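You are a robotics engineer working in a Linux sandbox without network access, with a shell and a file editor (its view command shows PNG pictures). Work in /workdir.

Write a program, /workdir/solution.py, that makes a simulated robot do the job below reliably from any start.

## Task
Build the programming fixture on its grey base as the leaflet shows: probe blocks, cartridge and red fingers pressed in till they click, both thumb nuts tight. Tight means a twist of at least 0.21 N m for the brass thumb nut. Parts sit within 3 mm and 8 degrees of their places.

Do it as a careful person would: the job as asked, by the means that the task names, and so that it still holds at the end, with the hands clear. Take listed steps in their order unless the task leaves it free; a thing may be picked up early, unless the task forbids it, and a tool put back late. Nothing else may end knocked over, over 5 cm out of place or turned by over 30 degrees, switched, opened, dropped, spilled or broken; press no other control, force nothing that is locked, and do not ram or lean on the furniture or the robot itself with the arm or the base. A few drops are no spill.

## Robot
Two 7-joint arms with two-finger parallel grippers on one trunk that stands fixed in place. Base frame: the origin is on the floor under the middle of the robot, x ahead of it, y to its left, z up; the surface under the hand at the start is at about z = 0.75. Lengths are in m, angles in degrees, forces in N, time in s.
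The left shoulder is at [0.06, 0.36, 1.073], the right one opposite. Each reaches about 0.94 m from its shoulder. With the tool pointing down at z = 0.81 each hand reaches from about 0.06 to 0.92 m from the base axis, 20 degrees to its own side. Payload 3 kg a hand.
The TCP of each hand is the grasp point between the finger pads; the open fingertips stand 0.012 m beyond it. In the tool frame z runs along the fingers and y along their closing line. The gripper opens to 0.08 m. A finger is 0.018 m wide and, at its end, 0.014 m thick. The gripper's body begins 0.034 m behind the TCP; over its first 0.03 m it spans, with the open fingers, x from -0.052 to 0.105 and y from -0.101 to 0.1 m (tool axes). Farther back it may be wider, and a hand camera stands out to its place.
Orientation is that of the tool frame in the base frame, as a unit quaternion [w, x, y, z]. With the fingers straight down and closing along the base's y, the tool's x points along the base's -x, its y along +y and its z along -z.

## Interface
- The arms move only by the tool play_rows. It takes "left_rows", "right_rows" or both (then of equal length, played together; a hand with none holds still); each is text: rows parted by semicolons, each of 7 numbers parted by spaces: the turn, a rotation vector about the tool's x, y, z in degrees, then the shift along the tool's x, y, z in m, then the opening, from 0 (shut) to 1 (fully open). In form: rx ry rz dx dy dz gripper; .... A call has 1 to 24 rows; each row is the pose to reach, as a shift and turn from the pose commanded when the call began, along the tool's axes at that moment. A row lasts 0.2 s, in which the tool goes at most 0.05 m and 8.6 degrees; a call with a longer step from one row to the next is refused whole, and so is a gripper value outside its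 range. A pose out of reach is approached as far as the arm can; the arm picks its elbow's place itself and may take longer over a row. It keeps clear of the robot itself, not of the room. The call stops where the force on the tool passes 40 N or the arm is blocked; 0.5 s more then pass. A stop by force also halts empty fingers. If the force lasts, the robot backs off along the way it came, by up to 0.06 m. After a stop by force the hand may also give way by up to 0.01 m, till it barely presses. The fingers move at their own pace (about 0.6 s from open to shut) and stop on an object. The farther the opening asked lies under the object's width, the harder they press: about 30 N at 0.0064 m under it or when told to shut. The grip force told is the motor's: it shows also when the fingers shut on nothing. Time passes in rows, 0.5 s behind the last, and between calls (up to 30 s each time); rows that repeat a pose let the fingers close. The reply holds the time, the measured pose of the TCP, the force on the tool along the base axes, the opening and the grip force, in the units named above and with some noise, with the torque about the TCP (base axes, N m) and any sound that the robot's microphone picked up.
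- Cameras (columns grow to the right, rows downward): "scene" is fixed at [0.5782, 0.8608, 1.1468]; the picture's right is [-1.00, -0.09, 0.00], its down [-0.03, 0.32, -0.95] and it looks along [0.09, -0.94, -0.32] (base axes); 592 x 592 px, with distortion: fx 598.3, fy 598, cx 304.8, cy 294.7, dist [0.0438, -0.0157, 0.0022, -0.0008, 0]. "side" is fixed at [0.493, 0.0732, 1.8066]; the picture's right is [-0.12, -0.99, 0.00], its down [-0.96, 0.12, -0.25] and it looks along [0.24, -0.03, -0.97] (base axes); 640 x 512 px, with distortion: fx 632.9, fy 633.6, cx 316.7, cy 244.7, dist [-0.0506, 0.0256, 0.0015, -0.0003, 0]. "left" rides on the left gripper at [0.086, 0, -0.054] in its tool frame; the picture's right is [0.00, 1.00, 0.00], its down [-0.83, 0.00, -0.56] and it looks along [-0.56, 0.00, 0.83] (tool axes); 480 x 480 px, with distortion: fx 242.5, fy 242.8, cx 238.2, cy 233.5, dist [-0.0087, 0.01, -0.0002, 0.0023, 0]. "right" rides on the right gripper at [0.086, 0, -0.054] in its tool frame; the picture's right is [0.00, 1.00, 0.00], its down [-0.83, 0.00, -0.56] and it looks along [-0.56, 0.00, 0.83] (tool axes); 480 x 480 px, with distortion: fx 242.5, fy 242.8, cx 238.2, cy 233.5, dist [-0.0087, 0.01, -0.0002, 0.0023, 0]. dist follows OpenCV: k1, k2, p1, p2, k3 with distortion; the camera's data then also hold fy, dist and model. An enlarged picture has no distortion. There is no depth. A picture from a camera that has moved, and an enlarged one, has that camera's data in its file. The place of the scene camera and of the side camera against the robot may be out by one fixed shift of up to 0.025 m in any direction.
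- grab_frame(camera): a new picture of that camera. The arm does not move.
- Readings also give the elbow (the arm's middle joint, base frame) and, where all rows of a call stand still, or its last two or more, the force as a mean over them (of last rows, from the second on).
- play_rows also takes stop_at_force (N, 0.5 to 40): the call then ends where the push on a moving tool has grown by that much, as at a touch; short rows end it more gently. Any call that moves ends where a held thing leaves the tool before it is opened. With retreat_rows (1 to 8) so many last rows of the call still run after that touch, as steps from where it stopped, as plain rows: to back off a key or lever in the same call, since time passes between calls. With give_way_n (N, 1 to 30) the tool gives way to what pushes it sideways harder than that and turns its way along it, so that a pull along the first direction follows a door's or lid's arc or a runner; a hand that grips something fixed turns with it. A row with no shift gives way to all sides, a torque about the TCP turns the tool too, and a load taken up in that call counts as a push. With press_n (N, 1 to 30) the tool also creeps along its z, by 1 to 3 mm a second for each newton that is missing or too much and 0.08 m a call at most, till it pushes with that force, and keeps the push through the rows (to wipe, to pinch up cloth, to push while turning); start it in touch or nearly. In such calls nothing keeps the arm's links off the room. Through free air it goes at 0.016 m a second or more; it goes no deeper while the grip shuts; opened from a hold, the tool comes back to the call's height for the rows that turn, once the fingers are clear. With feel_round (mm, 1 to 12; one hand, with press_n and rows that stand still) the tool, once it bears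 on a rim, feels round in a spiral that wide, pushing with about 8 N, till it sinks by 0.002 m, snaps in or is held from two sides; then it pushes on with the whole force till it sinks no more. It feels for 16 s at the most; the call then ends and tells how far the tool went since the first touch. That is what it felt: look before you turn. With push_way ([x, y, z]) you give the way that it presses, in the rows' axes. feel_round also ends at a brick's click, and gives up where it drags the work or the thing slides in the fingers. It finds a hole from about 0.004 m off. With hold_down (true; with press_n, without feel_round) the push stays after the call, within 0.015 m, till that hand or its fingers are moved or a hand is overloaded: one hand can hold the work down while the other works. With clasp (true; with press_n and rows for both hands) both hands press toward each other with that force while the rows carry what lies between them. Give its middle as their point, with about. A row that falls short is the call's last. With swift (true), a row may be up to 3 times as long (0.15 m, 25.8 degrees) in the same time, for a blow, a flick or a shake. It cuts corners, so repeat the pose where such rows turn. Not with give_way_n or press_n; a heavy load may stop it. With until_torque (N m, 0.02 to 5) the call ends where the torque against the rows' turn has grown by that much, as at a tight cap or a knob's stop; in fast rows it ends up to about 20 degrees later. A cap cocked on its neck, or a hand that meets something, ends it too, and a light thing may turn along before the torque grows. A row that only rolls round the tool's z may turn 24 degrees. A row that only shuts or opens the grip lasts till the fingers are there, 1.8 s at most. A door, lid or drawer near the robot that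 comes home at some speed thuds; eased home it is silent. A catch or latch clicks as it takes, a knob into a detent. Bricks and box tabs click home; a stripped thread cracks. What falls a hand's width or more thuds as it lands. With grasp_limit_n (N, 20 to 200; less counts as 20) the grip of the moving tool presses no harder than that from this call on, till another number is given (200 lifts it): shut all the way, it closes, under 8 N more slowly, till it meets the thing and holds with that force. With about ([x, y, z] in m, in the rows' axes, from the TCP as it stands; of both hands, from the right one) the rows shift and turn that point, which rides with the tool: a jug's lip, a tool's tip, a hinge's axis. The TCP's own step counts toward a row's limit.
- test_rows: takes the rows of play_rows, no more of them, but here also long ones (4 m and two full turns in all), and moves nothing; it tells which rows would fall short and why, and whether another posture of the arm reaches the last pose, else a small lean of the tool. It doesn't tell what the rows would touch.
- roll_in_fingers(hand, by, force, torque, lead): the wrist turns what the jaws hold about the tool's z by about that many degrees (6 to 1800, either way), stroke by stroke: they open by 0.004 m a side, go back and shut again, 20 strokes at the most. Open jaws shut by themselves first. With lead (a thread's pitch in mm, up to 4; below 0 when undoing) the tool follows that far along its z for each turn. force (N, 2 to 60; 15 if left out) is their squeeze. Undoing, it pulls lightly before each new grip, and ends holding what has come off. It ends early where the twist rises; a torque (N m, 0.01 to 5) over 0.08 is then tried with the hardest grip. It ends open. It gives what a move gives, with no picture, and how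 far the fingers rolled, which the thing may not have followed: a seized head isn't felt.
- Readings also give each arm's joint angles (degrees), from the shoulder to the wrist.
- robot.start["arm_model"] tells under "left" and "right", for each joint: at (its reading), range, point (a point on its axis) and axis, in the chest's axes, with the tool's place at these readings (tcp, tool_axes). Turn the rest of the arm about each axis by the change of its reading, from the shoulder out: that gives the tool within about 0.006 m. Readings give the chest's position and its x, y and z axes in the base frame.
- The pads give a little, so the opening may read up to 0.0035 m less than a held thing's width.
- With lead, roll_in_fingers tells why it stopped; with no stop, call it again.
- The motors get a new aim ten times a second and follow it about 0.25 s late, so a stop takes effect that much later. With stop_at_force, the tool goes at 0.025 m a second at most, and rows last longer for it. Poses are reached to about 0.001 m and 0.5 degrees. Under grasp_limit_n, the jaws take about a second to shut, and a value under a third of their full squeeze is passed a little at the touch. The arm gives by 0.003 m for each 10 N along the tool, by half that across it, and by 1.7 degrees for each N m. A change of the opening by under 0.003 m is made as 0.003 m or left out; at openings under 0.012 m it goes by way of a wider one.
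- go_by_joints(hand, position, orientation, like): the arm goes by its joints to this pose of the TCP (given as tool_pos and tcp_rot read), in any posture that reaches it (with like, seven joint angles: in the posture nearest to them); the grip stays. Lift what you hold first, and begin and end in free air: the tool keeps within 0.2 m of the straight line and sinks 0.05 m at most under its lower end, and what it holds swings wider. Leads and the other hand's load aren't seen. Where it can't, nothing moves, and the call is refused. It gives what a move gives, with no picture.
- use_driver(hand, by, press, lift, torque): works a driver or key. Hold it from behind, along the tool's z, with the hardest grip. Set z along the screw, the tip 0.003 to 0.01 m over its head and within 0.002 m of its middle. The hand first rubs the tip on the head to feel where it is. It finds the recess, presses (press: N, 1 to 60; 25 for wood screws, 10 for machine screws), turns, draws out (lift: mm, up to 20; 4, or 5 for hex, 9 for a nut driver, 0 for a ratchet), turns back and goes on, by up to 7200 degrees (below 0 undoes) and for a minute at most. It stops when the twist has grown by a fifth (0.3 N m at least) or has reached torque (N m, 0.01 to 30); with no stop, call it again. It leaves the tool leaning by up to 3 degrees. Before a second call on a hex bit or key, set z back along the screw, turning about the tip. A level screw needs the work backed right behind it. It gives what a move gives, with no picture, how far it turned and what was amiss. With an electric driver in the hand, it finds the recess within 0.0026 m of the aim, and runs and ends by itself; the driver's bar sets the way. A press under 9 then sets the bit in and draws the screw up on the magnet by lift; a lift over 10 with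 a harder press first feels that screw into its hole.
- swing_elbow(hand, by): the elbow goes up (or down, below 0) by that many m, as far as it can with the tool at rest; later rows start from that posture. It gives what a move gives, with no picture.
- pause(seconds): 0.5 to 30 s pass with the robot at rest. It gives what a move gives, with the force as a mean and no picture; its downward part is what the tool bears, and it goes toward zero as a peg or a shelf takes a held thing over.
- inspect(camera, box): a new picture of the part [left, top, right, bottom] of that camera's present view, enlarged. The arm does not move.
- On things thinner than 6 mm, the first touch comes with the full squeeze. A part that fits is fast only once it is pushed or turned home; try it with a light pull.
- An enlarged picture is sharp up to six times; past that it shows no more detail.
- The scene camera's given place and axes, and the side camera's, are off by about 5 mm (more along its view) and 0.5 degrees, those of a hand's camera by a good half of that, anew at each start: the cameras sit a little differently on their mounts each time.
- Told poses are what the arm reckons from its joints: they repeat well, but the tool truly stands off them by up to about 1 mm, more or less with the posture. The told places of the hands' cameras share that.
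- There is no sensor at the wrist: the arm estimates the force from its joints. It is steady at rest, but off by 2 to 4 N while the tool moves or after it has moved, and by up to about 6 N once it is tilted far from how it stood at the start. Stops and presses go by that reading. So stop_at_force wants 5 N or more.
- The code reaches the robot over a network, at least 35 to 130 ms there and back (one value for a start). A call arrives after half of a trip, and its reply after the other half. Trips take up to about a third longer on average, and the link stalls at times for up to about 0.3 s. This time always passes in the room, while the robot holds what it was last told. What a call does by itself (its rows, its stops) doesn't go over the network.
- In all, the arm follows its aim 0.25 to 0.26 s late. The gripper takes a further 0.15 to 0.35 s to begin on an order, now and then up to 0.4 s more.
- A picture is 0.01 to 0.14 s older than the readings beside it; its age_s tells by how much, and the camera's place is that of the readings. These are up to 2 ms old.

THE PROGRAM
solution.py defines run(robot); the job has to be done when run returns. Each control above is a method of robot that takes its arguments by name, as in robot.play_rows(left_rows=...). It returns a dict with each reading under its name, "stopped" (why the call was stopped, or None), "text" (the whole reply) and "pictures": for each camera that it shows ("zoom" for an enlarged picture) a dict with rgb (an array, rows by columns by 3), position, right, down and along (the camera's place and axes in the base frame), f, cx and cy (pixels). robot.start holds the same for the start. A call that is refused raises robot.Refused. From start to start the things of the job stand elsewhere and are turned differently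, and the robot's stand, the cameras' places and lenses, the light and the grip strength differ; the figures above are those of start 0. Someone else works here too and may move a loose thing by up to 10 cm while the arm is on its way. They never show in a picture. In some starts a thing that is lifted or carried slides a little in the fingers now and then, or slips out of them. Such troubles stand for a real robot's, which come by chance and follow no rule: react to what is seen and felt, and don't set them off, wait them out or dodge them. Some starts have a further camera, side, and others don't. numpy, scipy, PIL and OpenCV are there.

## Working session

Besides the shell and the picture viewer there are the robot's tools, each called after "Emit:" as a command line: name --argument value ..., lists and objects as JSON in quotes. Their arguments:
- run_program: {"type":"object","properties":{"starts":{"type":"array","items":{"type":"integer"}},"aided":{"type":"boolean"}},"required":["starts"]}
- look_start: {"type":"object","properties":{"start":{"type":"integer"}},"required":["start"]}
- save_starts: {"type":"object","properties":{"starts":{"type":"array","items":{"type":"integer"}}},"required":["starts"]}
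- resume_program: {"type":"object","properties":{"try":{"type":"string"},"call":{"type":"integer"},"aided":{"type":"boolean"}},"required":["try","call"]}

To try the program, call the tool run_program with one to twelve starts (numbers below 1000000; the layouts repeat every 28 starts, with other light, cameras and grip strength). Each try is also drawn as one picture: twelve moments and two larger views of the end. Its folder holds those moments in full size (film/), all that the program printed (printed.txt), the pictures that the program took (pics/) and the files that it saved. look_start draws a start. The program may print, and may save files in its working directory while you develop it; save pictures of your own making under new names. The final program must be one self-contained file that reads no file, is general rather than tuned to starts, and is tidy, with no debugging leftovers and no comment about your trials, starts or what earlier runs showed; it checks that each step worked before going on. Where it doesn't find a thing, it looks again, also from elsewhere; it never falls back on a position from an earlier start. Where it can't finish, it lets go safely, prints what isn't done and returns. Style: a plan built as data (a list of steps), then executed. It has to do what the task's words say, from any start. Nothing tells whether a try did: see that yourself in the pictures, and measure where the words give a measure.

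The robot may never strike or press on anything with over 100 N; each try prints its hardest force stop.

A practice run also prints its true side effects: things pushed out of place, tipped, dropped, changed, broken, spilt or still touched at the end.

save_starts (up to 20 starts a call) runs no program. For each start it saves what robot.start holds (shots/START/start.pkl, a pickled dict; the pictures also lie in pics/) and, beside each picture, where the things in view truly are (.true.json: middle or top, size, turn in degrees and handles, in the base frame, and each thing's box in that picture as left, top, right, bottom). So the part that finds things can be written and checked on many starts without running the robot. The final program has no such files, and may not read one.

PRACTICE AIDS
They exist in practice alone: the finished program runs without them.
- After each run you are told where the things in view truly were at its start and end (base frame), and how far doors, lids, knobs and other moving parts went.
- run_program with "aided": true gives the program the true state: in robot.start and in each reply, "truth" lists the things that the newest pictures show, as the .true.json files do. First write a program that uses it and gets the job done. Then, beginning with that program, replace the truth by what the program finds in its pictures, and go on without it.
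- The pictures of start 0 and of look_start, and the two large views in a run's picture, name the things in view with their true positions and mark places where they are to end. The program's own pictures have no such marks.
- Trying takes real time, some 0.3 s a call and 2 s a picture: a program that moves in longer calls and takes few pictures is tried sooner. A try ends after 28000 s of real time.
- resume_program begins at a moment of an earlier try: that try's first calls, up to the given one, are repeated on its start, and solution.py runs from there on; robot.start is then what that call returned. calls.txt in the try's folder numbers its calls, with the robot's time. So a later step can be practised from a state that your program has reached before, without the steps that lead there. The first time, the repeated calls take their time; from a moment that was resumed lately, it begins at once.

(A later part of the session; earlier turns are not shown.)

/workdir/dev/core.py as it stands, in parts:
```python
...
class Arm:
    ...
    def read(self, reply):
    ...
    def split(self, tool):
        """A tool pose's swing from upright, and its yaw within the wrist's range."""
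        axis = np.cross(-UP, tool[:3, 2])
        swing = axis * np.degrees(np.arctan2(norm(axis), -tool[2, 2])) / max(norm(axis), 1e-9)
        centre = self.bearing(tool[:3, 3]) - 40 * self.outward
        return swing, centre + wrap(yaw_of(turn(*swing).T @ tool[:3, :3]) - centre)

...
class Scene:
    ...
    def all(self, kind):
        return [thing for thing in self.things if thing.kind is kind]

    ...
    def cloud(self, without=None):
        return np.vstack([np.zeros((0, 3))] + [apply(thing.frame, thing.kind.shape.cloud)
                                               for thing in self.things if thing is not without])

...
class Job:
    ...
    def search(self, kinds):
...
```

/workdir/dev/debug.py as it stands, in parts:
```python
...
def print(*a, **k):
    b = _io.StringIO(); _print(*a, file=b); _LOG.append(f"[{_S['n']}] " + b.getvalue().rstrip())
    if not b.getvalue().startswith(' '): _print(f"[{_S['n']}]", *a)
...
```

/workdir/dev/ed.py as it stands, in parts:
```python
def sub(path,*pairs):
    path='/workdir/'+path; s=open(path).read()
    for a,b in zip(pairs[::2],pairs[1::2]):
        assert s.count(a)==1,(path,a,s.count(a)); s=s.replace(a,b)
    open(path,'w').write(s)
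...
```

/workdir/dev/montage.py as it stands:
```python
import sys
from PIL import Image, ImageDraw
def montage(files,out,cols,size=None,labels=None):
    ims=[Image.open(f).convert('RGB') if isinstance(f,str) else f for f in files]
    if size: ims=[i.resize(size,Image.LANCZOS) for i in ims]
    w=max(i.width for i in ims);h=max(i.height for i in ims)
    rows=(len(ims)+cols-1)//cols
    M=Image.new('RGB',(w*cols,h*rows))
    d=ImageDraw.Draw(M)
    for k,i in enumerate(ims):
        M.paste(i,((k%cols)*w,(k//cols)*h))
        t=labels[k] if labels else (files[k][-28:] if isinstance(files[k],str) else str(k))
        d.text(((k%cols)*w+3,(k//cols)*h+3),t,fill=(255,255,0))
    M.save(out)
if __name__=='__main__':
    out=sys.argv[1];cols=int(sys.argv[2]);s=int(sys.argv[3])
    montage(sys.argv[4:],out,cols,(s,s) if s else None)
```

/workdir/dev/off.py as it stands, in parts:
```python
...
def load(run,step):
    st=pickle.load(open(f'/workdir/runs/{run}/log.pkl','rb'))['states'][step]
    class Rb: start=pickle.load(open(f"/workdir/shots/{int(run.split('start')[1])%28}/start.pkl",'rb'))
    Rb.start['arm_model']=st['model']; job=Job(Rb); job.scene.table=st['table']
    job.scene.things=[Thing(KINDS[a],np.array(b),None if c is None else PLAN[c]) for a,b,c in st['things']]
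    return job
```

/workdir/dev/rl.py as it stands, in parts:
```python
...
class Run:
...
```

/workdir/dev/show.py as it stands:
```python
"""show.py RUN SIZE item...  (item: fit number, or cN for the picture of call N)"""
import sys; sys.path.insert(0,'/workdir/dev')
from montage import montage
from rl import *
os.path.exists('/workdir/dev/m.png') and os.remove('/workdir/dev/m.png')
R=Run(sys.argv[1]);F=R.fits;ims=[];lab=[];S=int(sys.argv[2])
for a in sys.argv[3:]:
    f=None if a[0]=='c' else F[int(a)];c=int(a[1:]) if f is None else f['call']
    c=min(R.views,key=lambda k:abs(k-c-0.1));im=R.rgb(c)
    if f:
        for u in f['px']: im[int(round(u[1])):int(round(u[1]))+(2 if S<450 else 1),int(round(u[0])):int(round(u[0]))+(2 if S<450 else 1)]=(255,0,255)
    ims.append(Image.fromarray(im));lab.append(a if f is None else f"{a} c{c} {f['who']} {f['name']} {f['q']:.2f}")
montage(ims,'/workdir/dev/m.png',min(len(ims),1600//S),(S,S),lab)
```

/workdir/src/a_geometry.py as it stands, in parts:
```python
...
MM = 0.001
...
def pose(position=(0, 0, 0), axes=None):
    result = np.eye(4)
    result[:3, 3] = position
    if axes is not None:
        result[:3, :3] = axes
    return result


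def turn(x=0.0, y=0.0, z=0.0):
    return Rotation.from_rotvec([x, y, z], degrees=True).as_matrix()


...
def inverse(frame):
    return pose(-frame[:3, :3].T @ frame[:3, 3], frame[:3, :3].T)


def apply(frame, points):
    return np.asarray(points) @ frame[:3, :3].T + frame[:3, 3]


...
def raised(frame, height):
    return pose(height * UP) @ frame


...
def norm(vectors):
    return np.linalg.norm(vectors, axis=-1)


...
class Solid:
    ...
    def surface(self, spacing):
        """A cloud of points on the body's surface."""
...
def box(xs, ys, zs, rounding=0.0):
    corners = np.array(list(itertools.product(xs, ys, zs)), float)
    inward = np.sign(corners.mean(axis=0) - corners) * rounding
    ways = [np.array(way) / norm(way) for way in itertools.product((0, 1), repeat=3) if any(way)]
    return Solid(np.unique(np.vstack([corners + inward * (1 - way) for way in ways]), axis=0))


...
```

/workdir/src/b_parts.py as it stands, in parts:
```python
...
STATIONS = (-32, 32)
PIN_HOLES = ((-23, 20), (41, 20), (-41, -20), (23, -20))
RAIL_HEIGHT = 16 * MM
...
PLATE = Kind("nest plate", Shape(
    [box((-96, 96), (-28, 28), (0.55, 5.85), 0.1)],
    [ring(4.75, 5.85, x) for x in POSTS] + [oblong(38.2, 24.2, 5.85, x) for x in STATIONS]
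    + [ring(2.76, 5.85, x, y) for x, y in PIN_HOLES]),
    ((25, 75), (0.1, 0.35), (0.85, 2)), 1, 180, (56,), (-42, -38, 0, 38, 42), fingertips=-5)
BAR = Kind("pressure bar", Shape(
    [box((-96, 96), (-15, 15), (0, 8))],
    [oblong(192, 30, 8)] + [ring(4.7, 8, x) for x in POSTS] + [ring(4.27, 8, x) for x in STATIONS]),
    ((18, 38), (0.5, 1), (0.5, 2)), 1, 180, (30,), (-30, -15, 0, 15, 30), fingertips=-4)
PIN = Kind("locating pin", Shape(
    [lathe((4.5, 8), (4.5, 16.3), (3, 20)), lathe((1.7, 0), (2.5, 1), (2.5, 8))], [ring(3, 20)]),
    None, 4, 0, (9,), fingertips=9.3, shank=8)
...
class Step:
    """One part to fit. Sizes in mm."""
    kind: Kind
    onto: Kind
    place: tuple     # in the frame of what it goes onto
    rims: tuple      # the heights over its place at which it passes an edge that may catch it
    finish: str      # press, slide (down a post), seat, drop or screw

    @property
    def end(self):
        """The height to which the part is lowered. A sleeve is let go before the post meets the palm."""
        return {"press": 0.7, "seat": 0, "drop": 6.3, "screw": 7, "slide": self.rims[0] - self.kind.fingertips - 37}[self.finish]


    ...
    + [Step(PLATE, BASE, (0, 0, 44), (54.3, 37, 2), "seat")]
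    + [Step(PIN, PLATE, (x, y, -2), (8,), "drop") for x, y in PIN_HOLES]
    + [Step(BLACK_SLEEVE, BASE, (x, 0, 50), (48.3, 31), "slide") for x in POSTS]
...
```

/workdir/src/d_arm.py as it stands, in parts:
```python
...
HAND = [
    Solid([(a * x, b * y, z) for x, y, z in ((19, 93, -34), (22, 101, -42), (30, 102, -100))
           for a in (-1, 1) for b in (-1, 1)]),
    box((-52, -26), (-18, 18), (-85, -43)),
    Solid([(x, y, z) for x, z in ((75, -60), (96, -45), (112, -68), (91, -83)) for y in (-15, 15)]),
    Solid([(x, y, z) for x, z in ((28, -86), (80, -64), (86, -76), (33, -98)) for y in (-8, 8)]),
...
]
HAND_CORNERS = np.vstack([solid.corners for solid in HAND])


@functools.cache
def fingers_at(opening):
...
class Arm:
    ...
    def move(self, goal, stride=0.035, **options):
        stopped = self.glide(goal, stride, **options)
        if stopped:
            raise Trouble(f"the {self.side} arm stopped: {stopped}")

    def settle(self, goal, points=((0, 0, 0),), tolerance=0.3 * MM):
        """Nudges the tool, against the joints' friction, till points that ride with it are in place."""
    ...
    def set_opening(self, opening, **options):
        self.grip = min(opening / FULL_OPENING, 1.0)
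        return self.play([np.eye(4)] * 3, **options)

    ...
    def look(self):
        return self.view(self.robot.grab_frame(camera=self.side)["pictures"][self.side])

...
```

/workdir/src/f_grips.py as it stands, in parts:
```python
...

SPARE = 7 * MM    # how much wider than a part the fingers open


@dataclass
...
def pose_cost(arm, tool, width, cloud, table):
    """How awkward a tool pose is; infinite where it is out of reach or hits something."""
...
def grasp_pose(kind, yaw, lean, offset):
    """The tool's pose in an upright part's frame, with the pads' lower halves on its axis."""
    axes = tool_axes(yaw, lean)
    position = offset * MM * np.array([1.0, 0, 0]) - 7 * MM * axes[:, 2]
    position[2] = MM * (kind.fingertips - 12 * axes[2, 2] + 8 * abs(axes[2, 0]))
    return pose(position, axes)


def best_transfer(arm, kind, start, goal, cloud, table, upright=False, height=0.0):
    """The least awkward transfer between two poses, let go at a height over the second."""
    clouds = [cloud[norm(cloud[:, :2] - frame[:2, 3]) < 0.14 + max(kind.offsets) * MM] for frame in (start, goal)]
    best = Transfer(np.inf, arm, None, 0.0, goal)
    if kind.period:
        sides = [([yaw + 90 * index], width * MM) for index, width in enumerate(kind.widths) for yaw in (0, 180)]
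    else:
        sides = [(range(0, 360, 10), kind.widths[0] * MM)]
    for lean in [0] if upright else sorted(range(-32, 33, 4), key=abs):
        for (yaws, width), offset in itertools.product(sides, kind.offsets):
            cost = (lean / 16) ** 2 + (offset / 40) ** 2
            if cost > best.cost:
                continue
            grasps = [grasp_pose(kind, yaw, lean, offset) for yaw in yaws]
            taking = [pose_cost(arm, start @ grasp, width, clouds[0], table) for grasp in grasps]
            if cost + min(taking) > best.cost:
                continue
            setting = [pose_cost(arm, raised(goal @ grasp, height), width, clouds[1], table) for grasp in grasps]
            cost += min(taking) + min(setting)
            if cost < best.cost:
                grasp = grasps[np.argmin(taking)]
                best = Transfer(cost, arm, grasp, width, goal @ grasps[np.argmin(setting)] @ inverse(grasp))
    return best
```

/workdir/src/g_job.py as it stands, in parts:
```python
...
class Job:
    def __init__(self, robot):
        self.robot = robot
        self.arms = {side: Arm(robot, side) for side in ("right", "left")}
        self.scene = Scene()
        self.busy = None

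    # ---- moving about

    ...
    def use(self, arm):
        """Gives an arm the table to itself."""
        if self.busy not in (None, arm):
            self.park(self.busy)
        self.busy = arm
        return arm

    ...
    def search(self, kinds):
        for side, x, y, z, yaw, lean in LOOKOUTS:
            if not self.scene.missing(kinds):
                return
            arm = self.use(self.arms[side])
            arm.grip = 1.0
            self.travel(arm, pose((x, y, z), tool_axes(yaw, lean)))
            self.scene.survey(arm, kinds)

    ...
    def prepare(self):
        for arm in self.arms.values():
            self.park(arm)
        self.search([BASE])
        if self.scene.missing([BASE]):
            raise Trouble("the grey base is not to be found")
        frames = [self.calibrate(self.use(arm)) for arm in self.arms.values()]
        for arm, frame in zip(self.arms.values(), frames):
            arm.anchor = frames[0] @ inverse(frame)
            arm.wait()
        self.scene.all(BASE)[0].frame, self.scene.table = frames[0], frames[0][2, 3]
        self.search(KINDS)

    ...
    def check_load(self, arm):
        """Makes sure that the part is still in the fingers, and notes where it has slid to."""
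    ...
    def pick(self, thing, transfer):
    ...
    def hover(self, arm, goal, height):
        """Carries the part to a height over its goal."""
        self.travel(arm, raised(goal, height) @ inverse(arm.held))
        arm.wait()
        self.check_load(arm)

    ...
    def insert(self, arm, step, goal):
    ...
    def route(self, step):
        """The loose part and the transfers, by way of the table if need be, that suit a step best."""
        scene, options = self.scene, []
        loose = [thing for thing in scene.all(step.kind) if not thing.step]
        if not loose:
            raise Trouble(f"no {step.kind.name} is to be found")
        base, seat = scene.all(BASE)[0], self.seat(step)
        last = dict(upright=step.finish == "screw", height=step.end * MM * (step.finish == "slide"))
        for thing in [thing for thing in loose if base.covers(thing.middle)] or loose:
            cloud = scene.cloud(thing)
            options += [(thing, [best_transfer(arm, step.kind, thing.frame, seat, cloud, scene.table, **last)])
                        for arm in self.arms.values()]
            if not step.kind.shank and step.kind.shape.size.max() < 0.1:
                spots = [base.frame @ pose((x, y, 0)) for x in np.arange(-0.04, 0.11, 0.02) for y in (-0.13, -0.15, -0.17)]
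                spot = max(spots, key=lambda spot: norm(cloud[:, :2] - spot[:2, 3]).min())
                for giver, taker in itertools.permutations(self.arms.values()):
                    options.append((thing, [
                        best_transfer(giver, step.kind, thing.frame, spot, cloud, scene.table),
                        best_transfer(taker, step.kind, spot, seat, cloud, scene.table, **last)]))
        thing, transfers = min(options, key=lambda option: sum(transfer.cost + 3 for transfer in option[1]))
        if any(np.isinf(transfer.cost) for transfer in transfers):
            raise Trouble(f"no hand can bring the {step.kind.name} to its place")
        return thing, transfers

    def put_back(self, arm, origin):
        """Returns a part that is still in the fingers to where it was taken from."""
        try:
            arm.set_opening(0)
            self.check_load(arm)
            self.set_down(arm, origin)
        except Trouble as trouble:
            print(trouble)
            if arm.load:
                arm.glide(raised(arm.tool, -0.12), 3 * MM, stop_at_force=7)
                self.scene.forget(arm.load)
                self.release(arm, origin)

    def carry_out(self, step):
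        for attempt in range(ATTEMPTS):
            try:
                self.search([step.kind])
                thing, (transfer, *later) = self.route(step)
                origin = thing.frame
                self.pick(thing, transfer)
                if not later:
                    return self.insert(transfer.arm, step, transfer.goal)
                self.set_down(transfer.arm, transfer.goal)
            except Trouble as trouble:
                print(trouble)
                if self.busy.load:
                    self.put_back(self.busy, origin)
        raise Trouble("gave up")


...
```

```bash
cd /workdir && grep -n "fit#" runs/032_start12/log.txt | cut -c1-190 | tail -14; grep "route" runs/032_start12/log.txt; sed -n '/height/,$p' runs/032_start12/log.txt | grep "call play r" | cut -c1-110 | head -8; python3 dev/show.py 032_start12 480 9 10 11
```

```text
6:[588]    fit#0 measure locating pin 1 q=0.95 [ 833.02 -298.02  781.38] yaw -89.45 tilt 0.0 d [-0.14 -0.04  0.  ] [-0.    0.    0.82] true-err [ 0.02 -0.02 -0.62] tilt 0
8:[591]    fit#1 measure locating pin 1 q=0.96 [ 833.07 -298.06  781.38] yaw -89.84 tilt 0.0 d [ 0.04 -0.04  0.  ] [ 0.    0.   -0.39] true-err [ 0.07 -0.06 -0.62] tilt 0
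9:[591]    fit#2 measure locating pin 2 q=0.96 [ 832.83 -298.04  781.57] yaw -88.23 tilt 0.0 d [-0.11  0.    0.09] [0.   0.   1.61] true-err [-0.17 -0.04 -0.43] tilt 0
11:[594]    fit#3 measure locating pin 1 q=0.95 [ 832.54 -298.15  781.57] yaw -87.67 tilt 0.0 d [-0.05  0.04 -0.  ] [ 0.   -0.    0.56] true-err [-0.46 -0.15 -0.43] tilt 0
12:[594]    fit#4 measure locating pin 3 q=0.94 [ 833.22 -298.06  781.17] yaw -87.47 tilt 0.0 d [-0.34  0.02  0.29] [0.  0.  0.2] true-err [ 0.22 -0.06 -0.83] tilt 0
19:[601]    fit#5 measure locating pin 1 q=0.86 [ 833.53 -298.41  781.17] yaw -87.34 tilt 0.0 d [0.04 0.07 0.  ] [-0.   -0.    0.13] true-err [ 0.53  0.59 -0.83] tilt 0
21:[603]    fit#6 check_load locating pin 1 q=0.88 [ 833.65 -298.4   797.38] yaw -87.36 tilt 0.0 d [0. 0. 0.] [0. 0. 0.] true-err [ 0.65  0.6  -0.62] tilt 0
22:[603]    fit#7 check_load locating pin 1 q=0.99 [ 832.54 -298.4   798.06] yaw -87.36 tilt 0.4 d [ 1.05  0.05 -0.76] [-0.28 -0.25  0.02] true-err [-0.46  0.6   0.06] tilt 0
26:[608]    fit#8 aim nest plate 1 q=1.00 [768.85  40.61 796.58] yaw -89.53 tilt 0.0 d [-0.27  0.02  0.  ] [ 0.   -0.    0.01] true-err [-1.15  0.61 -0.42] tilt 0
28:[611]    fit#9 check_load locating pin 1 q=0.99 [749.14  17.35 821.43] yaw -129.50 tilt 0.2 d [-0. -0.  0.] [-0.  0. -0.] true-err [-0.86  0.35 -0.57] tilt 0
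29:[611]    fit#10 check_load locating pin 1 q=1.00 [748.99  17.46 821.55] yaw -129.50 tilt 0.3 d [ 0.18 -0.01 -0.14] [ 0.14 -0.1  -0.01] true-err [-1.01  0.46 -0.45] tilt 0
40:[622]    fit#11 check_load locating pin 1 q=1.00 [749.3   17.65 808.16] yaw -129.48 tilt 0.2 d [ 0. -0.  0.] [-0.  0. -0.] true-err [-0.7   0.65  0.16] tilt 0
41:[622]    fit#12 check_load locating pin 1 q=0.99 [749.17  17.75 808.25] yaw -129.49 tilt 0.3 d [ 0.15 -0.   -0.11] [ 0.09  0.23 -0.  ] true-err [-0.83  0.75  0.25] tilt 0
[583]   route [ 833.91 -298.75  781.38] right cost 0.7 width 0.009000000000000001 lean 4 yaw -0 -> -40 slack 25 at [-0.   -0.49 21.83]
[633]     call play r 4  t 693.8 [748.9  17.1 816.1] F [1.0, 2.4, 1.3] o 0.0077 39.7 j4 56.9 j7 70.6  ['stops 
[635]     call play r 3  t 695.3 [749.7  16.8 816.4] F [0.9, -0.2, 1.2] o 0.0147 0.1 j4 56.7 j7 71.1  ['stops 
[637]     call play r 4  t 696.7 [749.5  16.4 813.5] F [0.3, 0.2, 0.2] o 0.0147 0.1 j4 55.9 j7 70.4  ['stops s
[638]     call play r 3  t 698.3 [750.2  16.4 812.9] F [0.4, 0.0, 0.4] o 0.0077 39.8 j4 55.7 j7 70.4  ['stops 
[640]     call play r 7  t 700.3 [750.3  16.6 819. ] F [-0.2, -0.9, 0.2] o 0.0077 40.1 j4 55.8 j7 70.3  ['stop
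[642]     call play r 3  t 701.5 [749.1  17.1 816. ] F [0.4, -1.1, 0.3] o 0.0077 40.4 j4 56.9 j7 70.3  ['stops
[644]     call play r 3  t 703.0 [749.4  17.  816. ] F [-0.2, -0.7, 1.0] o 0.0147 0.0 j4 56.9 j7 70.2  ['stops
[646]     call play r 3  t 704.2 [749.9  16.8 813.9] F [-0.2, 0.5, 0.4] o 0.0147 0.0 j4 56.0 j7 70.4  ['stops 
```

View /workdir/dev/m.png

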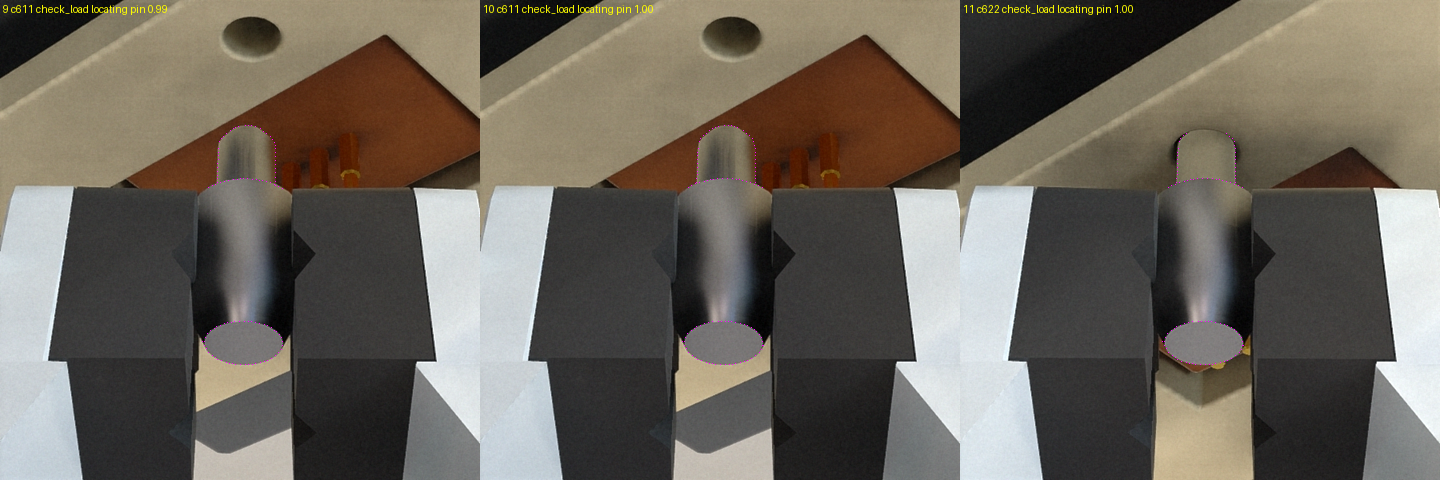

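```bash
cd /workdir
for r in runs/01[2-9]_* runs/030_*; do [ -f $r/log.txt ] && awk -v r=$(basename $r) '/=== step/{s=$4" "$5" "$6} /slipped out/{print r, s, $1}' $r/log.txt; done
cat > dev/dips.py <<'E'
import re,glob
for r in sorted(glob.glob('/workdir/runs/019_*')+glob.glob('/workdir/runs/017_*')):
    out=[];s='-'
    for l in open(r+'/log.txt'):
        m=re.search(r'=== step (\d+)',l)
        if m: s=m[1]
        m=re.search(r'^\[(\d+)\].*check_load (\w+ \w+|cartridge).*q=([\d.]+).* d \[(.*?)\] \[(.*?)\]',l)
        if m:
            d=[float(x) for x in m[4].split()];a=[float(x) for x in m[5].split()]
            if float(m[3])>0.7 and (abs(a[1])>2 or d[2]>1.0): out.append(f"{s}:c{m[1]}:{d[2]:.1f}mm/{a[1]:.0f}")
    print(r[-11:],*dict.fromkeys(out))
E
python3 dev/dips.py | cut -c1-330
```

```text
012_start0 13 thumb nut [730]
012_start4 2 cartridge clock [197]
012_start4 3 white sleeve [251]
012_start5 2 cartridge clock [205]
017_start4 2 cartridge clock [261]
017_start4 5 nest plate [400]
019_start12 4 white sleeve [332]
019_start16 9 locating pin [533]
019_start18 2 cartridge clock [202]
030_start20 0 probe block [152]
/017_start1 0:c151:0.1mm/-5
/017_start2 1:c179:1.1mm/-1 8:c465:-0.1mm/-2
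/017_start3 0:c150:0.0mm/-3 2:c279:-0.8mm/9 9:c601:0.3mm/-4
/017_start4 2:c259:1.8mm/1 8:c556:1.4mm/0
/017_start5 2:c249:-1.0mm/3 7:c563:-0.1mm/-2 9:c811:-0.2mm/-3
/017_start7
/017_start8 6:c522:-0.4mm/-4 6:c522:1.4mm/-12 9:c685:-0.7mm/-2
/017_start9 0:c140:-2.1mm/2 0:c156:-0.9mm/2 0:c169:-2.4mm/4 0:c177:-1.1mm/2 0:c195:-1.3mm/3
019_start10 7:c448:1.6mm/-2 8:c510:-0.8mm/-2
019_start11 0:c177:0.1mm/-6
019_start12 0:c142:0.4mm/-2 0:c155:-0.2mm/-4
019_start13 6:c468:-0.9mm/-4 8:c555:-1.0mm/-2
019_start14 0:c152:0.0mm/-5 6:c447:-0.5mm/-2
019_start15 5:c384:-3.6mm/-5 5:c397:1.1mm/1
019_start16
019_start17
019_start18 2:c229:-0.4mm/4
019_start19
```

```bash
cd /workdir && cat > dev/slips.py <<'E'
import re,glob
for r in sorted(glob.glob('/workdir/runs/0*')):
    try: L=open(r+'/log.txt').read().split('\n')
    except: continue
    C=[]
    for l in L:
        m=re.search(r'^\[(\d+)\]\s+call (\w+) (\w) .* t ([\d.]+) \[(.*?)\] F .* o ([\d.-]+) ([\d.-]+)',l)
        if m: C.append((int(m[1]),float(m[4]),[round(float(x)) for x in m[5].split()],float(m[6]),float(m[7])))
        if 'slipped out' in l:
            k=len(C)-1
            while k>0 and not (C[k][3]>0.004 and C[k][4]>20): k-=1
            j=k
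            while j>0 and C[j-1][4]>20: j-=1
            print(r[-11:],'grasp',C[j][:3],'| last held',C[k][:3],'| next',C[k+1][:5] if k+1<len(C) else '')
E
python3 dev/slips.py
```

```text
/012_start0 grasp (725, 1047.2, [769, 123, 848]) | last held (727, 1048.5, [769, 122, 848]) | next (729, 1049.5, [771, 123, 887], 0.0, 22.2)
/012_start4 grasp (191, 208.4, [662, -367, 778]) | last held (195, 210.8, [662, -367, 808]) | next (196, 212.8, [619, -99, 807], 0.0333, 0.1)
/012_start4 grasp (246, 269.7, [832, 260, 772]) | last held (248, 271.0, [832, 260, 780]) | next (250, 272.2, [831, 260, 836], 0.0, 29.1)
/012_start5 grasp (199, 219.3, [621, -290, 778]) | last held (203, 221.4, [621, -290, 805]) | next (204, 222.9, [610, -121, 806], 0.0127, 0.1)
/017_start4 grasp (256, 300.1, [598, 60, 781]) | last held (258, 301.3, [599, 60, 788]) | next (260, 302.5, [598, 60, 842], 0.0333, 0.0)
/017_start4 grasp (395, 450.8, [656, 366, 773]) | last held (397, 452.0, [656, 366, 781]) | next (399, 453.5, [656, 365, 866], 0.0459, 0.1)
019_start12 grasp (326, 377.2, [841, 436, 771]) | last held (330, 380.2, [841, 437, 877]) | next (331, 381.7, [816, 272, 878], 0.0, 30.8)
019_start16 grasp (530, 591.9, [839, -146, 795]) | last held (530, 591.9, [839, -146, 795]) | next (532, 593.4, [839, -146, 811], 0.0, 21.0)
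019_start18 grasp (196, 235.0, [754, -343, 779]) | last held (200, 237.3, [754, -343, 826]) | next (201, 240.1, [614, 11, 826], 0.0332, 0.1)
030_start20 grasp (146, 182.0, [665, -96, 770]) | last held (150, 184.9, [666, -96, 872]) | next (151, 186.7, [770, 72, 872], 0.0, 29.0)
```

```bash
cd /workdir && cat dev/ed.py && cat src/a_geometry.py
```

```text
def sub(path,*pairs):
    path='/workdir/'+path; s=open(path).read()
    for a,b in zip(pairs[::2],pairs[1::2]):
        assert s.count(a)==1,(path,a,s.count(a)); s=s.replace(a,b)
    open(path,'w').write(s)
def between(path,start,end,new):
    path='/workdir/'+path; s=open(path).read(); assert s.count(start)==1,(start,s.count(start)); i=s.index(start); j=s.index(end,i) if end else len(s)
    open(path,'w').write(s[:i]+new+s[j:])
"""Builds the programming fixture shown on the leaflet, with two arms and their hand cameras.

The gold contacts on the base locate it and calibrate both cameras. Each part is then found by
its colour, measured by fitting its outline, taken with a grip that is within reach and clear
of its neighbours, measured again in the fingers, put home and checked. Lengths are in m,
angles in degrees, and poses are 4 x 4 matrices in the robot's base frame.
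"""
import functools
import itertools
import re
from dataclasses import dataclass

import cv2
import numpy as np
from scipy import ndimage
from scipy.optimize import least_squares
from scipy.spatial import ConvexHull
from scipy.spatial.transform import Rotation

MM = 0.001
UP = np.array([0.0, 0.0, 1.0])


class Trouble(Exception):
    """A step did not go as it should."""


# ---------------------------------------------------------------- geometry

def pose(position=(0, 0, 0), axes=None):
    result = np.eye(4)
    result[:3, 3] = position
    if axes is not None:
        result[:3, :3] = axes
    return result


def turn(x=0.0, y=0.0, z=0.0):
    return Rotation.from_rotvec([x, y, z], degrees=True).as_matrix()


def rotvec(axes):
    return Rotation.from_matrix(axes).as_rotvec(degrees=True)


def inverse(frame):
    return pose(-frame[:3, :3].T @ frame[:3, 3], frame[:3, :3].T)


def apply(frame, points):
    return np.asarray(points) @ frame[:3, :3].T + frame[:3, 3]


def turned_about(point, axes):
    return pose(point - axes @ point, axes)


def raised(frame, height):
    return pose(height * UP) @ frame


def yaw_of(frame):
    return np.degrees(np.arctan2(-frame[0, 1], frame[1, 1]))


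def tilt_of(frame):
    return np.degrees(np.arccos(np.clip(frame[2, 2], -1, 1)))


def wrap(angle, period=360.0):
    return (angle + period / 2) % period - period / 2


def norm(vectors):
    return np.linalg.norm(vectors, axis=-1)


def tool_axes(yaw, lean=0.0):
    """Fingers down and the camera facing along yaw; a lean swings the fingertips that way too."""
    return turn(z=yaw) @ turn(y=180 - lean)


def subdivide(starts, ends, counts):
    """Points spread evenly over line segments, and the segment that each lies on."""
    index = np.repeat(np.arange(len(counts)), counts)
    share = (np.arange(len(index)) - (np.cumsum(counts) - counts)[index] + 0.5) / counts[index]
    return starts[index] + share[:, None] * (ends - starts)[index], index


class Solid:
    """A convex body, given by its corners in mm."""

    def __init__(self, corners):
        self.corners = np.array(corners, float) * MM
        self.planes = np.unique(ConvexHull(self.corners).equations.round(6), axis=0)

    def distance(self, points):
        return (points @ self.planes[:, :3].T + self.planes[:, 3]).max(axis=-1)

    def hides(self, eye, points, grow):
        """Which points the body, grown by a margin, covers for an eye."""
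        height = self.planes[:, :3] @ eye + self.planes[:, 3] - grow
        rate = (points - eye) @ self.planes[:, :3].T + 1e-12
        crossing = -height / rate
        enters = np.where(rate < 0, crossing, 0).max(axis=1).clip(min=0)
        leaves = np.where(rate > 0, crossing, 1).min(axis=1).clip(max=1)
        return enters < leaves

    def surface(self, spacing):
        """A cloud of points on the body's surface."""
        low, high = self.corners.min(axis=0), self.corners.max(axis=0)
        ticks = [np.linspace(a, b, int((b - a) / spacing) + 2) for a, b in zip(low, high)]
        grid = np.stack(np.meshgrid(*ticks), axis=-1).reshape(-1, 3)
        heights = grid @ self.planes[:, :3].T + self.planes[:, 3]
        depth = heights.max(axis=1)
        points = grid - depth[:, None] * self.planes[heights.argmax(axis=1), :3]
        return points[(abs(depth) < spacing / 2) & (self.distance(points) < 0.3 * MM)]


def ring(radius, z, x=0.0, y=0.0):
    angles = np.linspace(0, 2 * np.pi, 36, endpoint=False)
    return np.c_[x + radius * np.cos(angles), y + radius * np.sin(angles), np.full(36, z)]


def oblong(length, width, z, x=0.0, y=0.0):
    return np.array([(x + a * length / 2, y + b * width / 2, z)
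                     for a, b in ((-1, -1), (1, -1), (1, 1), (-1, 1))])


def box(xs, ys, zs, rounding=0.0):
    corners = np.array(list(itertools.product(xs, ys, zs)), float)
    inward = np.sign(corners.mean(axis=0) - corners) * rounding
    ways = [np.array(way) / norm(way) for way in itertools.product((0, 1), repeat=3) if any(way)]
    return Solid(np.unique(np.vstack([corners + inward * (1 - way) for way in ways]), axis=0))


def lathe(*profile, x=0.0, y=0.0):
    return Solid(np.vstack([ring(radius, z, x, y) for radius, z in profile]))


class Shape:
    """Convex solids, the outlines (in mm) on their flat faces, and trimmings that are only in the way."""

    def __init__(self, solids, outlines=(), trimmings=()):
        self.solids, self.bulk = solids, [*solids, *trimmings]
        self.outlines = [np.array(outline, float) * MM for outline in outlines]
        self.corners = np.vstack([solid.corners for solid in solids])
        low, high = self.corners.min(axis=0), self.corners.max(axis=0)
        self.middle, self.size = (low + high) / 2, high - low
        self.facings = [np.sign(outline[0] - self.middle) * (np.ptp(outline, axis=0) == 0) for outline in self.outlines]
        self.cloud = np.vstack([solid.surface(np.clip(np.ptp(solid.corners[:, 0]) / 8, 3 * MM, 7 * MM))
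                                for solid in self.bulk])
```

```bash
cd /workdir && cp -r src dev/src_before_cover && python3 - <<'E'
import sys; sys.path.insert(0,'dev')
from ed import *
sub('src/b_parts.py',
"PIN_HOLES = ((-23, 20), (41, 20), (-41, -20), (23, -20))","PIN_HOLES = ((-41, -20), (-23, 20), (41, 20), (23, -20))",
"""    finish: str      # press, slide (down a post), seat, drop or screw
""","""    finish: str      # press, slide (down a post), seat, drop or screw
    cover: float = None    # how far past the plate's middle the other hand holds the bar meanwhile
""",
"""[Step(PIN, PLATE, (x, y, -2), (8,), "drop") for x, y in PIN_HOLES]""",
"""[Step(PIN, PLATE, (*hole, -2), (8,), "drop", cover) for hole, cover in zip(PIN_HOLES, (-90, -41, -7, 51))]""")
sub('src/f_grips.py',
"position = offset * MM * np.array([1.0, 0, 0]) - 7 * MM * axes[:, 2]","position = turn(z=yaw) @ (offset * MM, 0, 0) - 7 * MM * axes[:, 2]",
"def best_transfer(arm, kind, start, goal, cloud, table, upright=False, height=0.0):","def best_transfer(arm, kind, start, goal, cloud, table, leans=LEANS, height=0.0, turnable=True):",
"    for lean in [0] if upright else sorted(range(-32, 33, 4), key=abs):","    for lean in leans:",
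"            setting = [pose_cost(arm, raised(goal @ grasp, height), width, clouds[1], table) for grasp in grasps]",
"            setting = [pose_cost(arm, raised(goal @ grasp, height), width, clouds[1], table)\n                       for grasp in (grasps if turnable else grasps[:1])]",
"SPARE = 7 * MM    # how much wider than a part the fingers open\n","SPARE = 7 * MM    # how much wider than a part the fingers open\nLEANS = sorted(range(-32, 33, 4), key=abs)\n",
"< 0.14 + max(kind.offsets) * MM]","< 0.14 - min(kind.offsets) * MM]")
sub('src/a_geometry.py',"from dataclasses import dataclass","from dataclasses import dataclass, replace")
sub('src/d_arm.py',"HAND_CORNERS = np.vstack([solid.corners for solid in HAND])\n","""HAND_CORNERS = np.vstack([solid.corners for solid in HAND])
HAND_ROOM = np.vstack([solid.surface(12 * MM) for solid in (box((-45, 45), (-115, 115), (-110, -25)),
                                                            box((-70, 70), (-60, 60), (-210, -35)))])
""")
sub('src/g_job.py',
"        self.busy = None\n","        self.busy = None\n        self.bar_origin = None\n",
"        if self.busy not in (None, arm):","        if self.busy not in (None, arm) and not self.busy.load:",
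"""            arm = self.use(self.arms[side])
            arm.grip = 1.0""","""            if self.arms[side].load:
                continue
            arm = self.use(self.arms[side])
            arm.grip = 1.0""",
"""        last = dict(upright=step.finish == "screw", height""","""        free = [arm for arm in self.arms.values() if not arm.load]
        hands = [apply(arm.tool, HAND_ROOM) for arm in self.arms.values() if arm.load]
        last = dict(leans=[0] if step.finish == "screw" else LEANS, height""",
"            cloud = scene.cloud(thing)\n","            cloud = np.vstack([scene.cloud(thing), *hands])\n",
"""                        for arm in self.arms.values()]
            if not step""","""                        for arm in free]
            if not step""",
"""    def put_back(self, arm, origin):""",
'''    def cover(self, step):
        """Holds the bar just over the pins already in, since a jolt of the plate would fling them out."""
        arm, scene = self.arms["left"], self.scene
        if step.cover is None:
            if arm.load:
                self.put_back(self.use(arm), self.bar_origin)
            return
        goal = scene.all(PLATE)[0].frame @ pose(axes=turn(z=26)) @ pose(MM * np.array((step.cover - 96, 13.5, 20.5)))
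        if not arm.load:
            self.search([BAR])
            bar = scene.all(BAR)[0]
            transfer = best_transfer(arm, replace(BAR, offsets=(-78, -45), fingertips=-7), bar.frame, goal,
                                     scene.cloud(bar), scene.table, leans=[20], turnable=False)
            print("   cover", transfer.cost, transfer.grasp[:3, 3] / MM)
            self.bar_origin = bar.frame
            self.pick(bar, transfer)
            self.hover(arm, goal, 20 * MM)
        ends = [(-0.096, 0, 0), (0.096, 0, 0)]
        self.check_load(arm)
        if norm((arm.load.frame - goal)[:2, 3]) > 3 * MM:
            for frame in (pose((*arm.load.frame[:2, 3], goal[2, 3]), goal[:3, :3]), goal):
                arm.move(raised(frame, 5 * MM) @ inverse(arm.held), 0.01)
            self.check_load(arm)
        arm.settle(goal @ inverse(arm.held), apply(arm.held, ends), 0.7 * MM)
        arm.load.frame = arm.tool @ arm.held

    def put_back(self, arm, origin):''',
"""                self.search([step.kind])
                thing, (transfer""","""                self.search([step.kind])
                self.cover(step)
                thing, (transfer""")
E
cat > dev/x_roof.py <<'E'

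_last = [None]
def _pins(arm):
    arm.look(); t = _S['truth']; t = t['things'] if isinstance(t, dict) else t
    p = [x for x in t if 'pin' in x['name'] and x['centre'][1] > -0.1]
    k = ','.join(str(round(x['yaw'] / 3) * 3) for x in p) + ''.join(f"T{x['tilt']}" for x in t if 'nest' in x['name'] and x['tilt']) + ''.join(f"B{x['tilt']}" for x in t if 'bar' in x['name'] and x['tilt'])
    r = '' if k == _last[0] else f'({k})'; _last[0] = k
    return r, any(x['tilt'] > 15 for x in p)
def _drop(self, arm, step, goal):
    out = []; home = goal @ inverse(arm.held)
    for k in range(20):
        if k: arm.move(home, MM); arm.set_opening(0)
        arm.move(raised(home, 3 * MM), MM); arm.set_opening(0.0146); p, bad = _pins(arm); out.append('.' + p)
        if bad: break
    print(''.join(out), bad); self.check_load(self.arms['left'])
    raise SystemExit
Job.drop = _drop
_run0 = run
def run(robot):
    try: _run0(robot)
    except SystemExit: pass
E
python3 dev/build.py dev/x_roof.py 019_start12 9 9
```

```text
resume at call 578
```

Emit:
resume_program --try "019_start12" --call 578 --aided true

```text
start 12: the program ran to its end; ended at 735 s after 96 calls; force stops 0; side effects: flash bar is still touched; picture: runs/033_start12/film.png
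truly, at the start (base frame, m): cream nest plate middle [0.642, 0.371, 0.769], turned -94.0 degrees; orange pressure bar middle [0.747, 0.364, 0.77], turned -94.0 degrees; short white sleeve middle [0.842, 0.437, 0.761], turned -94.0 degrees; long black sleeve middle [0.839, 0.385, 0.766], turned -94.0 degrees; short white sleeve middle [0.836, 0.333, 0.761], turned -94.0 degrees; long black sleeve middle [0.832, 0.281, 0.766], turned -94.0 degrees; steel locating pin middle [0.825, -0.179, 0.782], turned -86.0 degrees; steel locating pin middle [0.828, -0.219, 0.782], turned -86.0 degrees; steel locating pin middle [0.83, -0.259, 0.782], turned -86.0 degrees; steel locating pin middle [0.833, -0.298, 0.782], turned -86.0 degrees; brown probe block middle [0.725, -0.147, 0.762], turned -75.0 degrees; red pressure finger middle [0.836, -0.338, 0.773], turned -86.0 degrees; brass thumb nut middle [0.677, -0.141, 0.757], turned -84.0 degrees; brown probe block middle [0.747, -0.287, 0.762], turned -94.0 degrees; red pressure finger middle [0.839, -0.378, 0.773], turned -86.0 degrees; brass thumb nut middle [0.588, -0.137, 0.757], turned -114.0 degrees
truly, at the end (base frame, m): cream nest plate middle [0.77, 0.04, 0.797], turned -90.0 degrees; orange pressure bar middle [0.762, 0.087, 0.818], turned -64.0 degrees; short white sleeve middle [0.771, -0.042, 0.787], turned -101.0 degrees; long black sleeve middle [0.84, 0.385, 0.766], turned -94.0 degrees; short white sleeve middle [0.77, 0.122, 0.787], turned -111.0 degrees; long black sleeve middle [0.833, 0.281, 0.766], turned -94.0 degrees; steel locating pin middle [0.749, 0.081, 0.802], turned -45.0 degrees; steel locating pin middle [0.79, 0.063, 0.802], turned -41.0 degrees; steel locating pin middle [0.79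, -0.001, 0.802], turned -142.0 degrees; steel locating pin middle [0.749, 0.017, 0.804], turned -161.0 degrees; brown probe block middle [0.77, 0.072, 0.793], turned -90.0 degrees; red pressure finger middle [0.836, -0.338, 0.773], turned -86.0 degrees; brass thumb nut middle [0.677, -0.141, 0.757], turned -84.0 degrees; brown probe block middle [0.77, 0.008, 0.793], turned -91.0 degrees; red pressure finger middle [0.839, -0.378, 0.773], turned -86.0 degrees; brass thumb nut middle [0.588, -0.137, 0.757], turned -114.0 degrees
[673] .(-108,-78,-147,-126).(-45,-75,-132,-135).(-48,-81,-132,-135)..(-42,-75,-135,-135).(-45,-42,-141,-162) True
real 113
```

```bash
cd /workdir && grep -E "route|cover|bar" runs/033_start12/log.txt | cut -c1-170 | tail -16; python3 - <<'E'
import sys; sys.path.insert(0,'dev')
from rl import *
R=Run('033_start12')
for c in sorted(R.views)[-8:]:
    t=R.views[c]['truth']; t=t['things'] if isinstance(t,dict) else t
    print(c,[(np.round(np.array(x['centre'])*1e3).astype(int).tolist(),x['tilt']) for x in t if 'pin' in x['name']])
E
python3 dev/show.py 033_start12 520 c668 c673 c674
```

```text
[583]    cover 6.879231423105878 [-80.39   0.     7.01]
[588]    fit#0 measure pressure bar 1 q=0.96 [748.33 364.17 769.38] yaw -93.40 tilt 0.0 d [-0.18  0.23  0.  ] [-0.    0.    0.06] true-err [ 0.33  0.17 -0.62] tilt 0
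[591]    fit#1 measure pressure bar 1 q=0.74 [748.27 363.84 769.38] yaw -93.41 tilt 0.0 d [0.02 0.75 0.  ] [-0.    0.   -0.01] true-err [ 0.27 -0.16 -0.62] tilt 0
[591]    fit#2 measure pressure bar 2 q=1.00 [748.45 364.65 769.72] yaw -93.43 tilt 0.0 d [0.11 0.16 0.2 ] [ 0.02 -0.   -0.02] true-err [ 0.45  0.65 -0.28] tilt 0
[594]    fit#3 measure pressure bar 1 q=0.98 [748.41 364.73 769.72] yaw -93.44 tilt 0.0 d [-0.04  0.07 -0.  ] [-0.   -0.   -0.01] true-err [ 0.41  0.73 -0.28] tilt 0
[594]    fit#4 measure pressure bar 3 q=0.99 [748.43 364.63 769.7 ] yaw -93.43 tilt 0.0 d [ 0.01  0.03 -0.  ] [-0.01 -0.01  0.01] true-err [ 0.43  0.63 -0.3 ] tilt 0
[598]    fit#5 measure pressure bar 1 q=1.00 [748.21 364.6  769.7 ] yaw -93.38 tilt 0.0 d [ 0.01 -0.04  0.  ] [-0.    0.    0.05] true-err [ 0.21  0.6  -0.3 ] tilt 0
[600]    fit#6 check_load pressure bar 1 q=1.00 [748.46 365.1  777.19] yaw -93.35 tilt 0.1 d [ 0. -0.  0.] [ 0. -0. -0.] true-err [0.46 1.1  0.19] tilt 0
[600]    fit#7 check_load pressure bar 1 q=1.00 [748.46 365.08 777.18] yaw -93.35 tilt 0.1 d [-0.02  0.    0.01] [-0.01  0.    0.  ] true-err [0.46 1.08 0.18] tilt 0
[605]    fit#8 check_load pressure bar 1 q=1.00 [760.92  87.81 837.51] yaw -63.56 tilt 0.3 d [-0.   -0.   -0.01] [ 0.01  0.01 -0.  ] true-err [-0.08  0.81 -0.49] tilt 0
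[605]    fit#9 check_load pressure bar 1 q=1.00 [760.96  87.68 837.47] yaw -63.57 tilt 0.2 d [-0.11 -0.02  0.09] [ 0.03  0.02 -0.  ] true-err [-0.04  0.68 -0.53] tilt 0
[606]    fit#10 check_load pressure bar 1 q=1.00 [760.92  87.81 837.51] yaw -63.56 tilt 0.3 d [-0.   -0.   -0.01] [ 0.01  0.01 -0.  ] true-err [-0.08  0.81 -0.49] tilt 0
[606]    fit#11 check_load pressure bar 1 q=1.00 [760.96  87.69 837.47] yaw -63.57 tilt 0.2 d [-0.1  -0.02  0.09] [ 0.03  0.02 -0.  ] true-err [-0.04  0.69 -0.53] tilt 0
[608]   route [ 833.91 -298.75  781.38] right cost 5.0 width 0.009000000000000001 lean 0 yaw -0 -> -30 slack 19 at [-0.  -0.  21.3]
[674]    fit#25 check_load pressure bar 1 q=0.99 [761.27  87.21 817.79] yaw -63.58 tilt 0.4 d [ 0.   -0.   -0.01] [ 0.02  0.01 -0.  ] true-err [-0.73  0.21 -0.21] tilt 0
[674]    fit#26 check_load pressure bar 1 q=0.99 [761.31  87.14 817.74] yaw -63.57 tilt 0.4 d [-0.06  0.    0.08] [-0.05  0.03  0.01] true-err [-0.69  0.14 -0.26] tilt 0
645 [([750, 81, 802], 0), ([790, 64, 802], 0), ([790, -1, 802], 0), ([750, 17, 807], 0)]
648 [([751, 82, 802], 0), ([791, 64, 802], 0), ([791, -1, 802], 0), ([751, 18, 802], 0)]
653 [([750, 81, 802], 0), ([790, 62, 802], 0), ([789, -2, 802], 0), ([750, 17, 802], 0)]
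658 [([750, 81, 802], 0), ([790, 63, 802], 0), ([790, -1, 802], 0), ([750, 17, 802], 0)]
663 [([750, 81, 802], 0), ([790, 63, 802], 0), ([790, -1, 802], 0), ([750, 17, 802], 0)]
668 [([749, 81, 802], 0), ([790, 63, 802], 0), ([790, -1, 802], 0), ([749, 17, 802], 0)]
673 [([749, 81, 802], 0), ([790, 63, 802], 0), ([790, -1, 802], 0), ([749, 17, 804], 80)]
674 [([749, 81, 802], 0), ([790, 63, 802], 0), ([790, -1, 802], 0), ([749, 17, 804], 80)]
```

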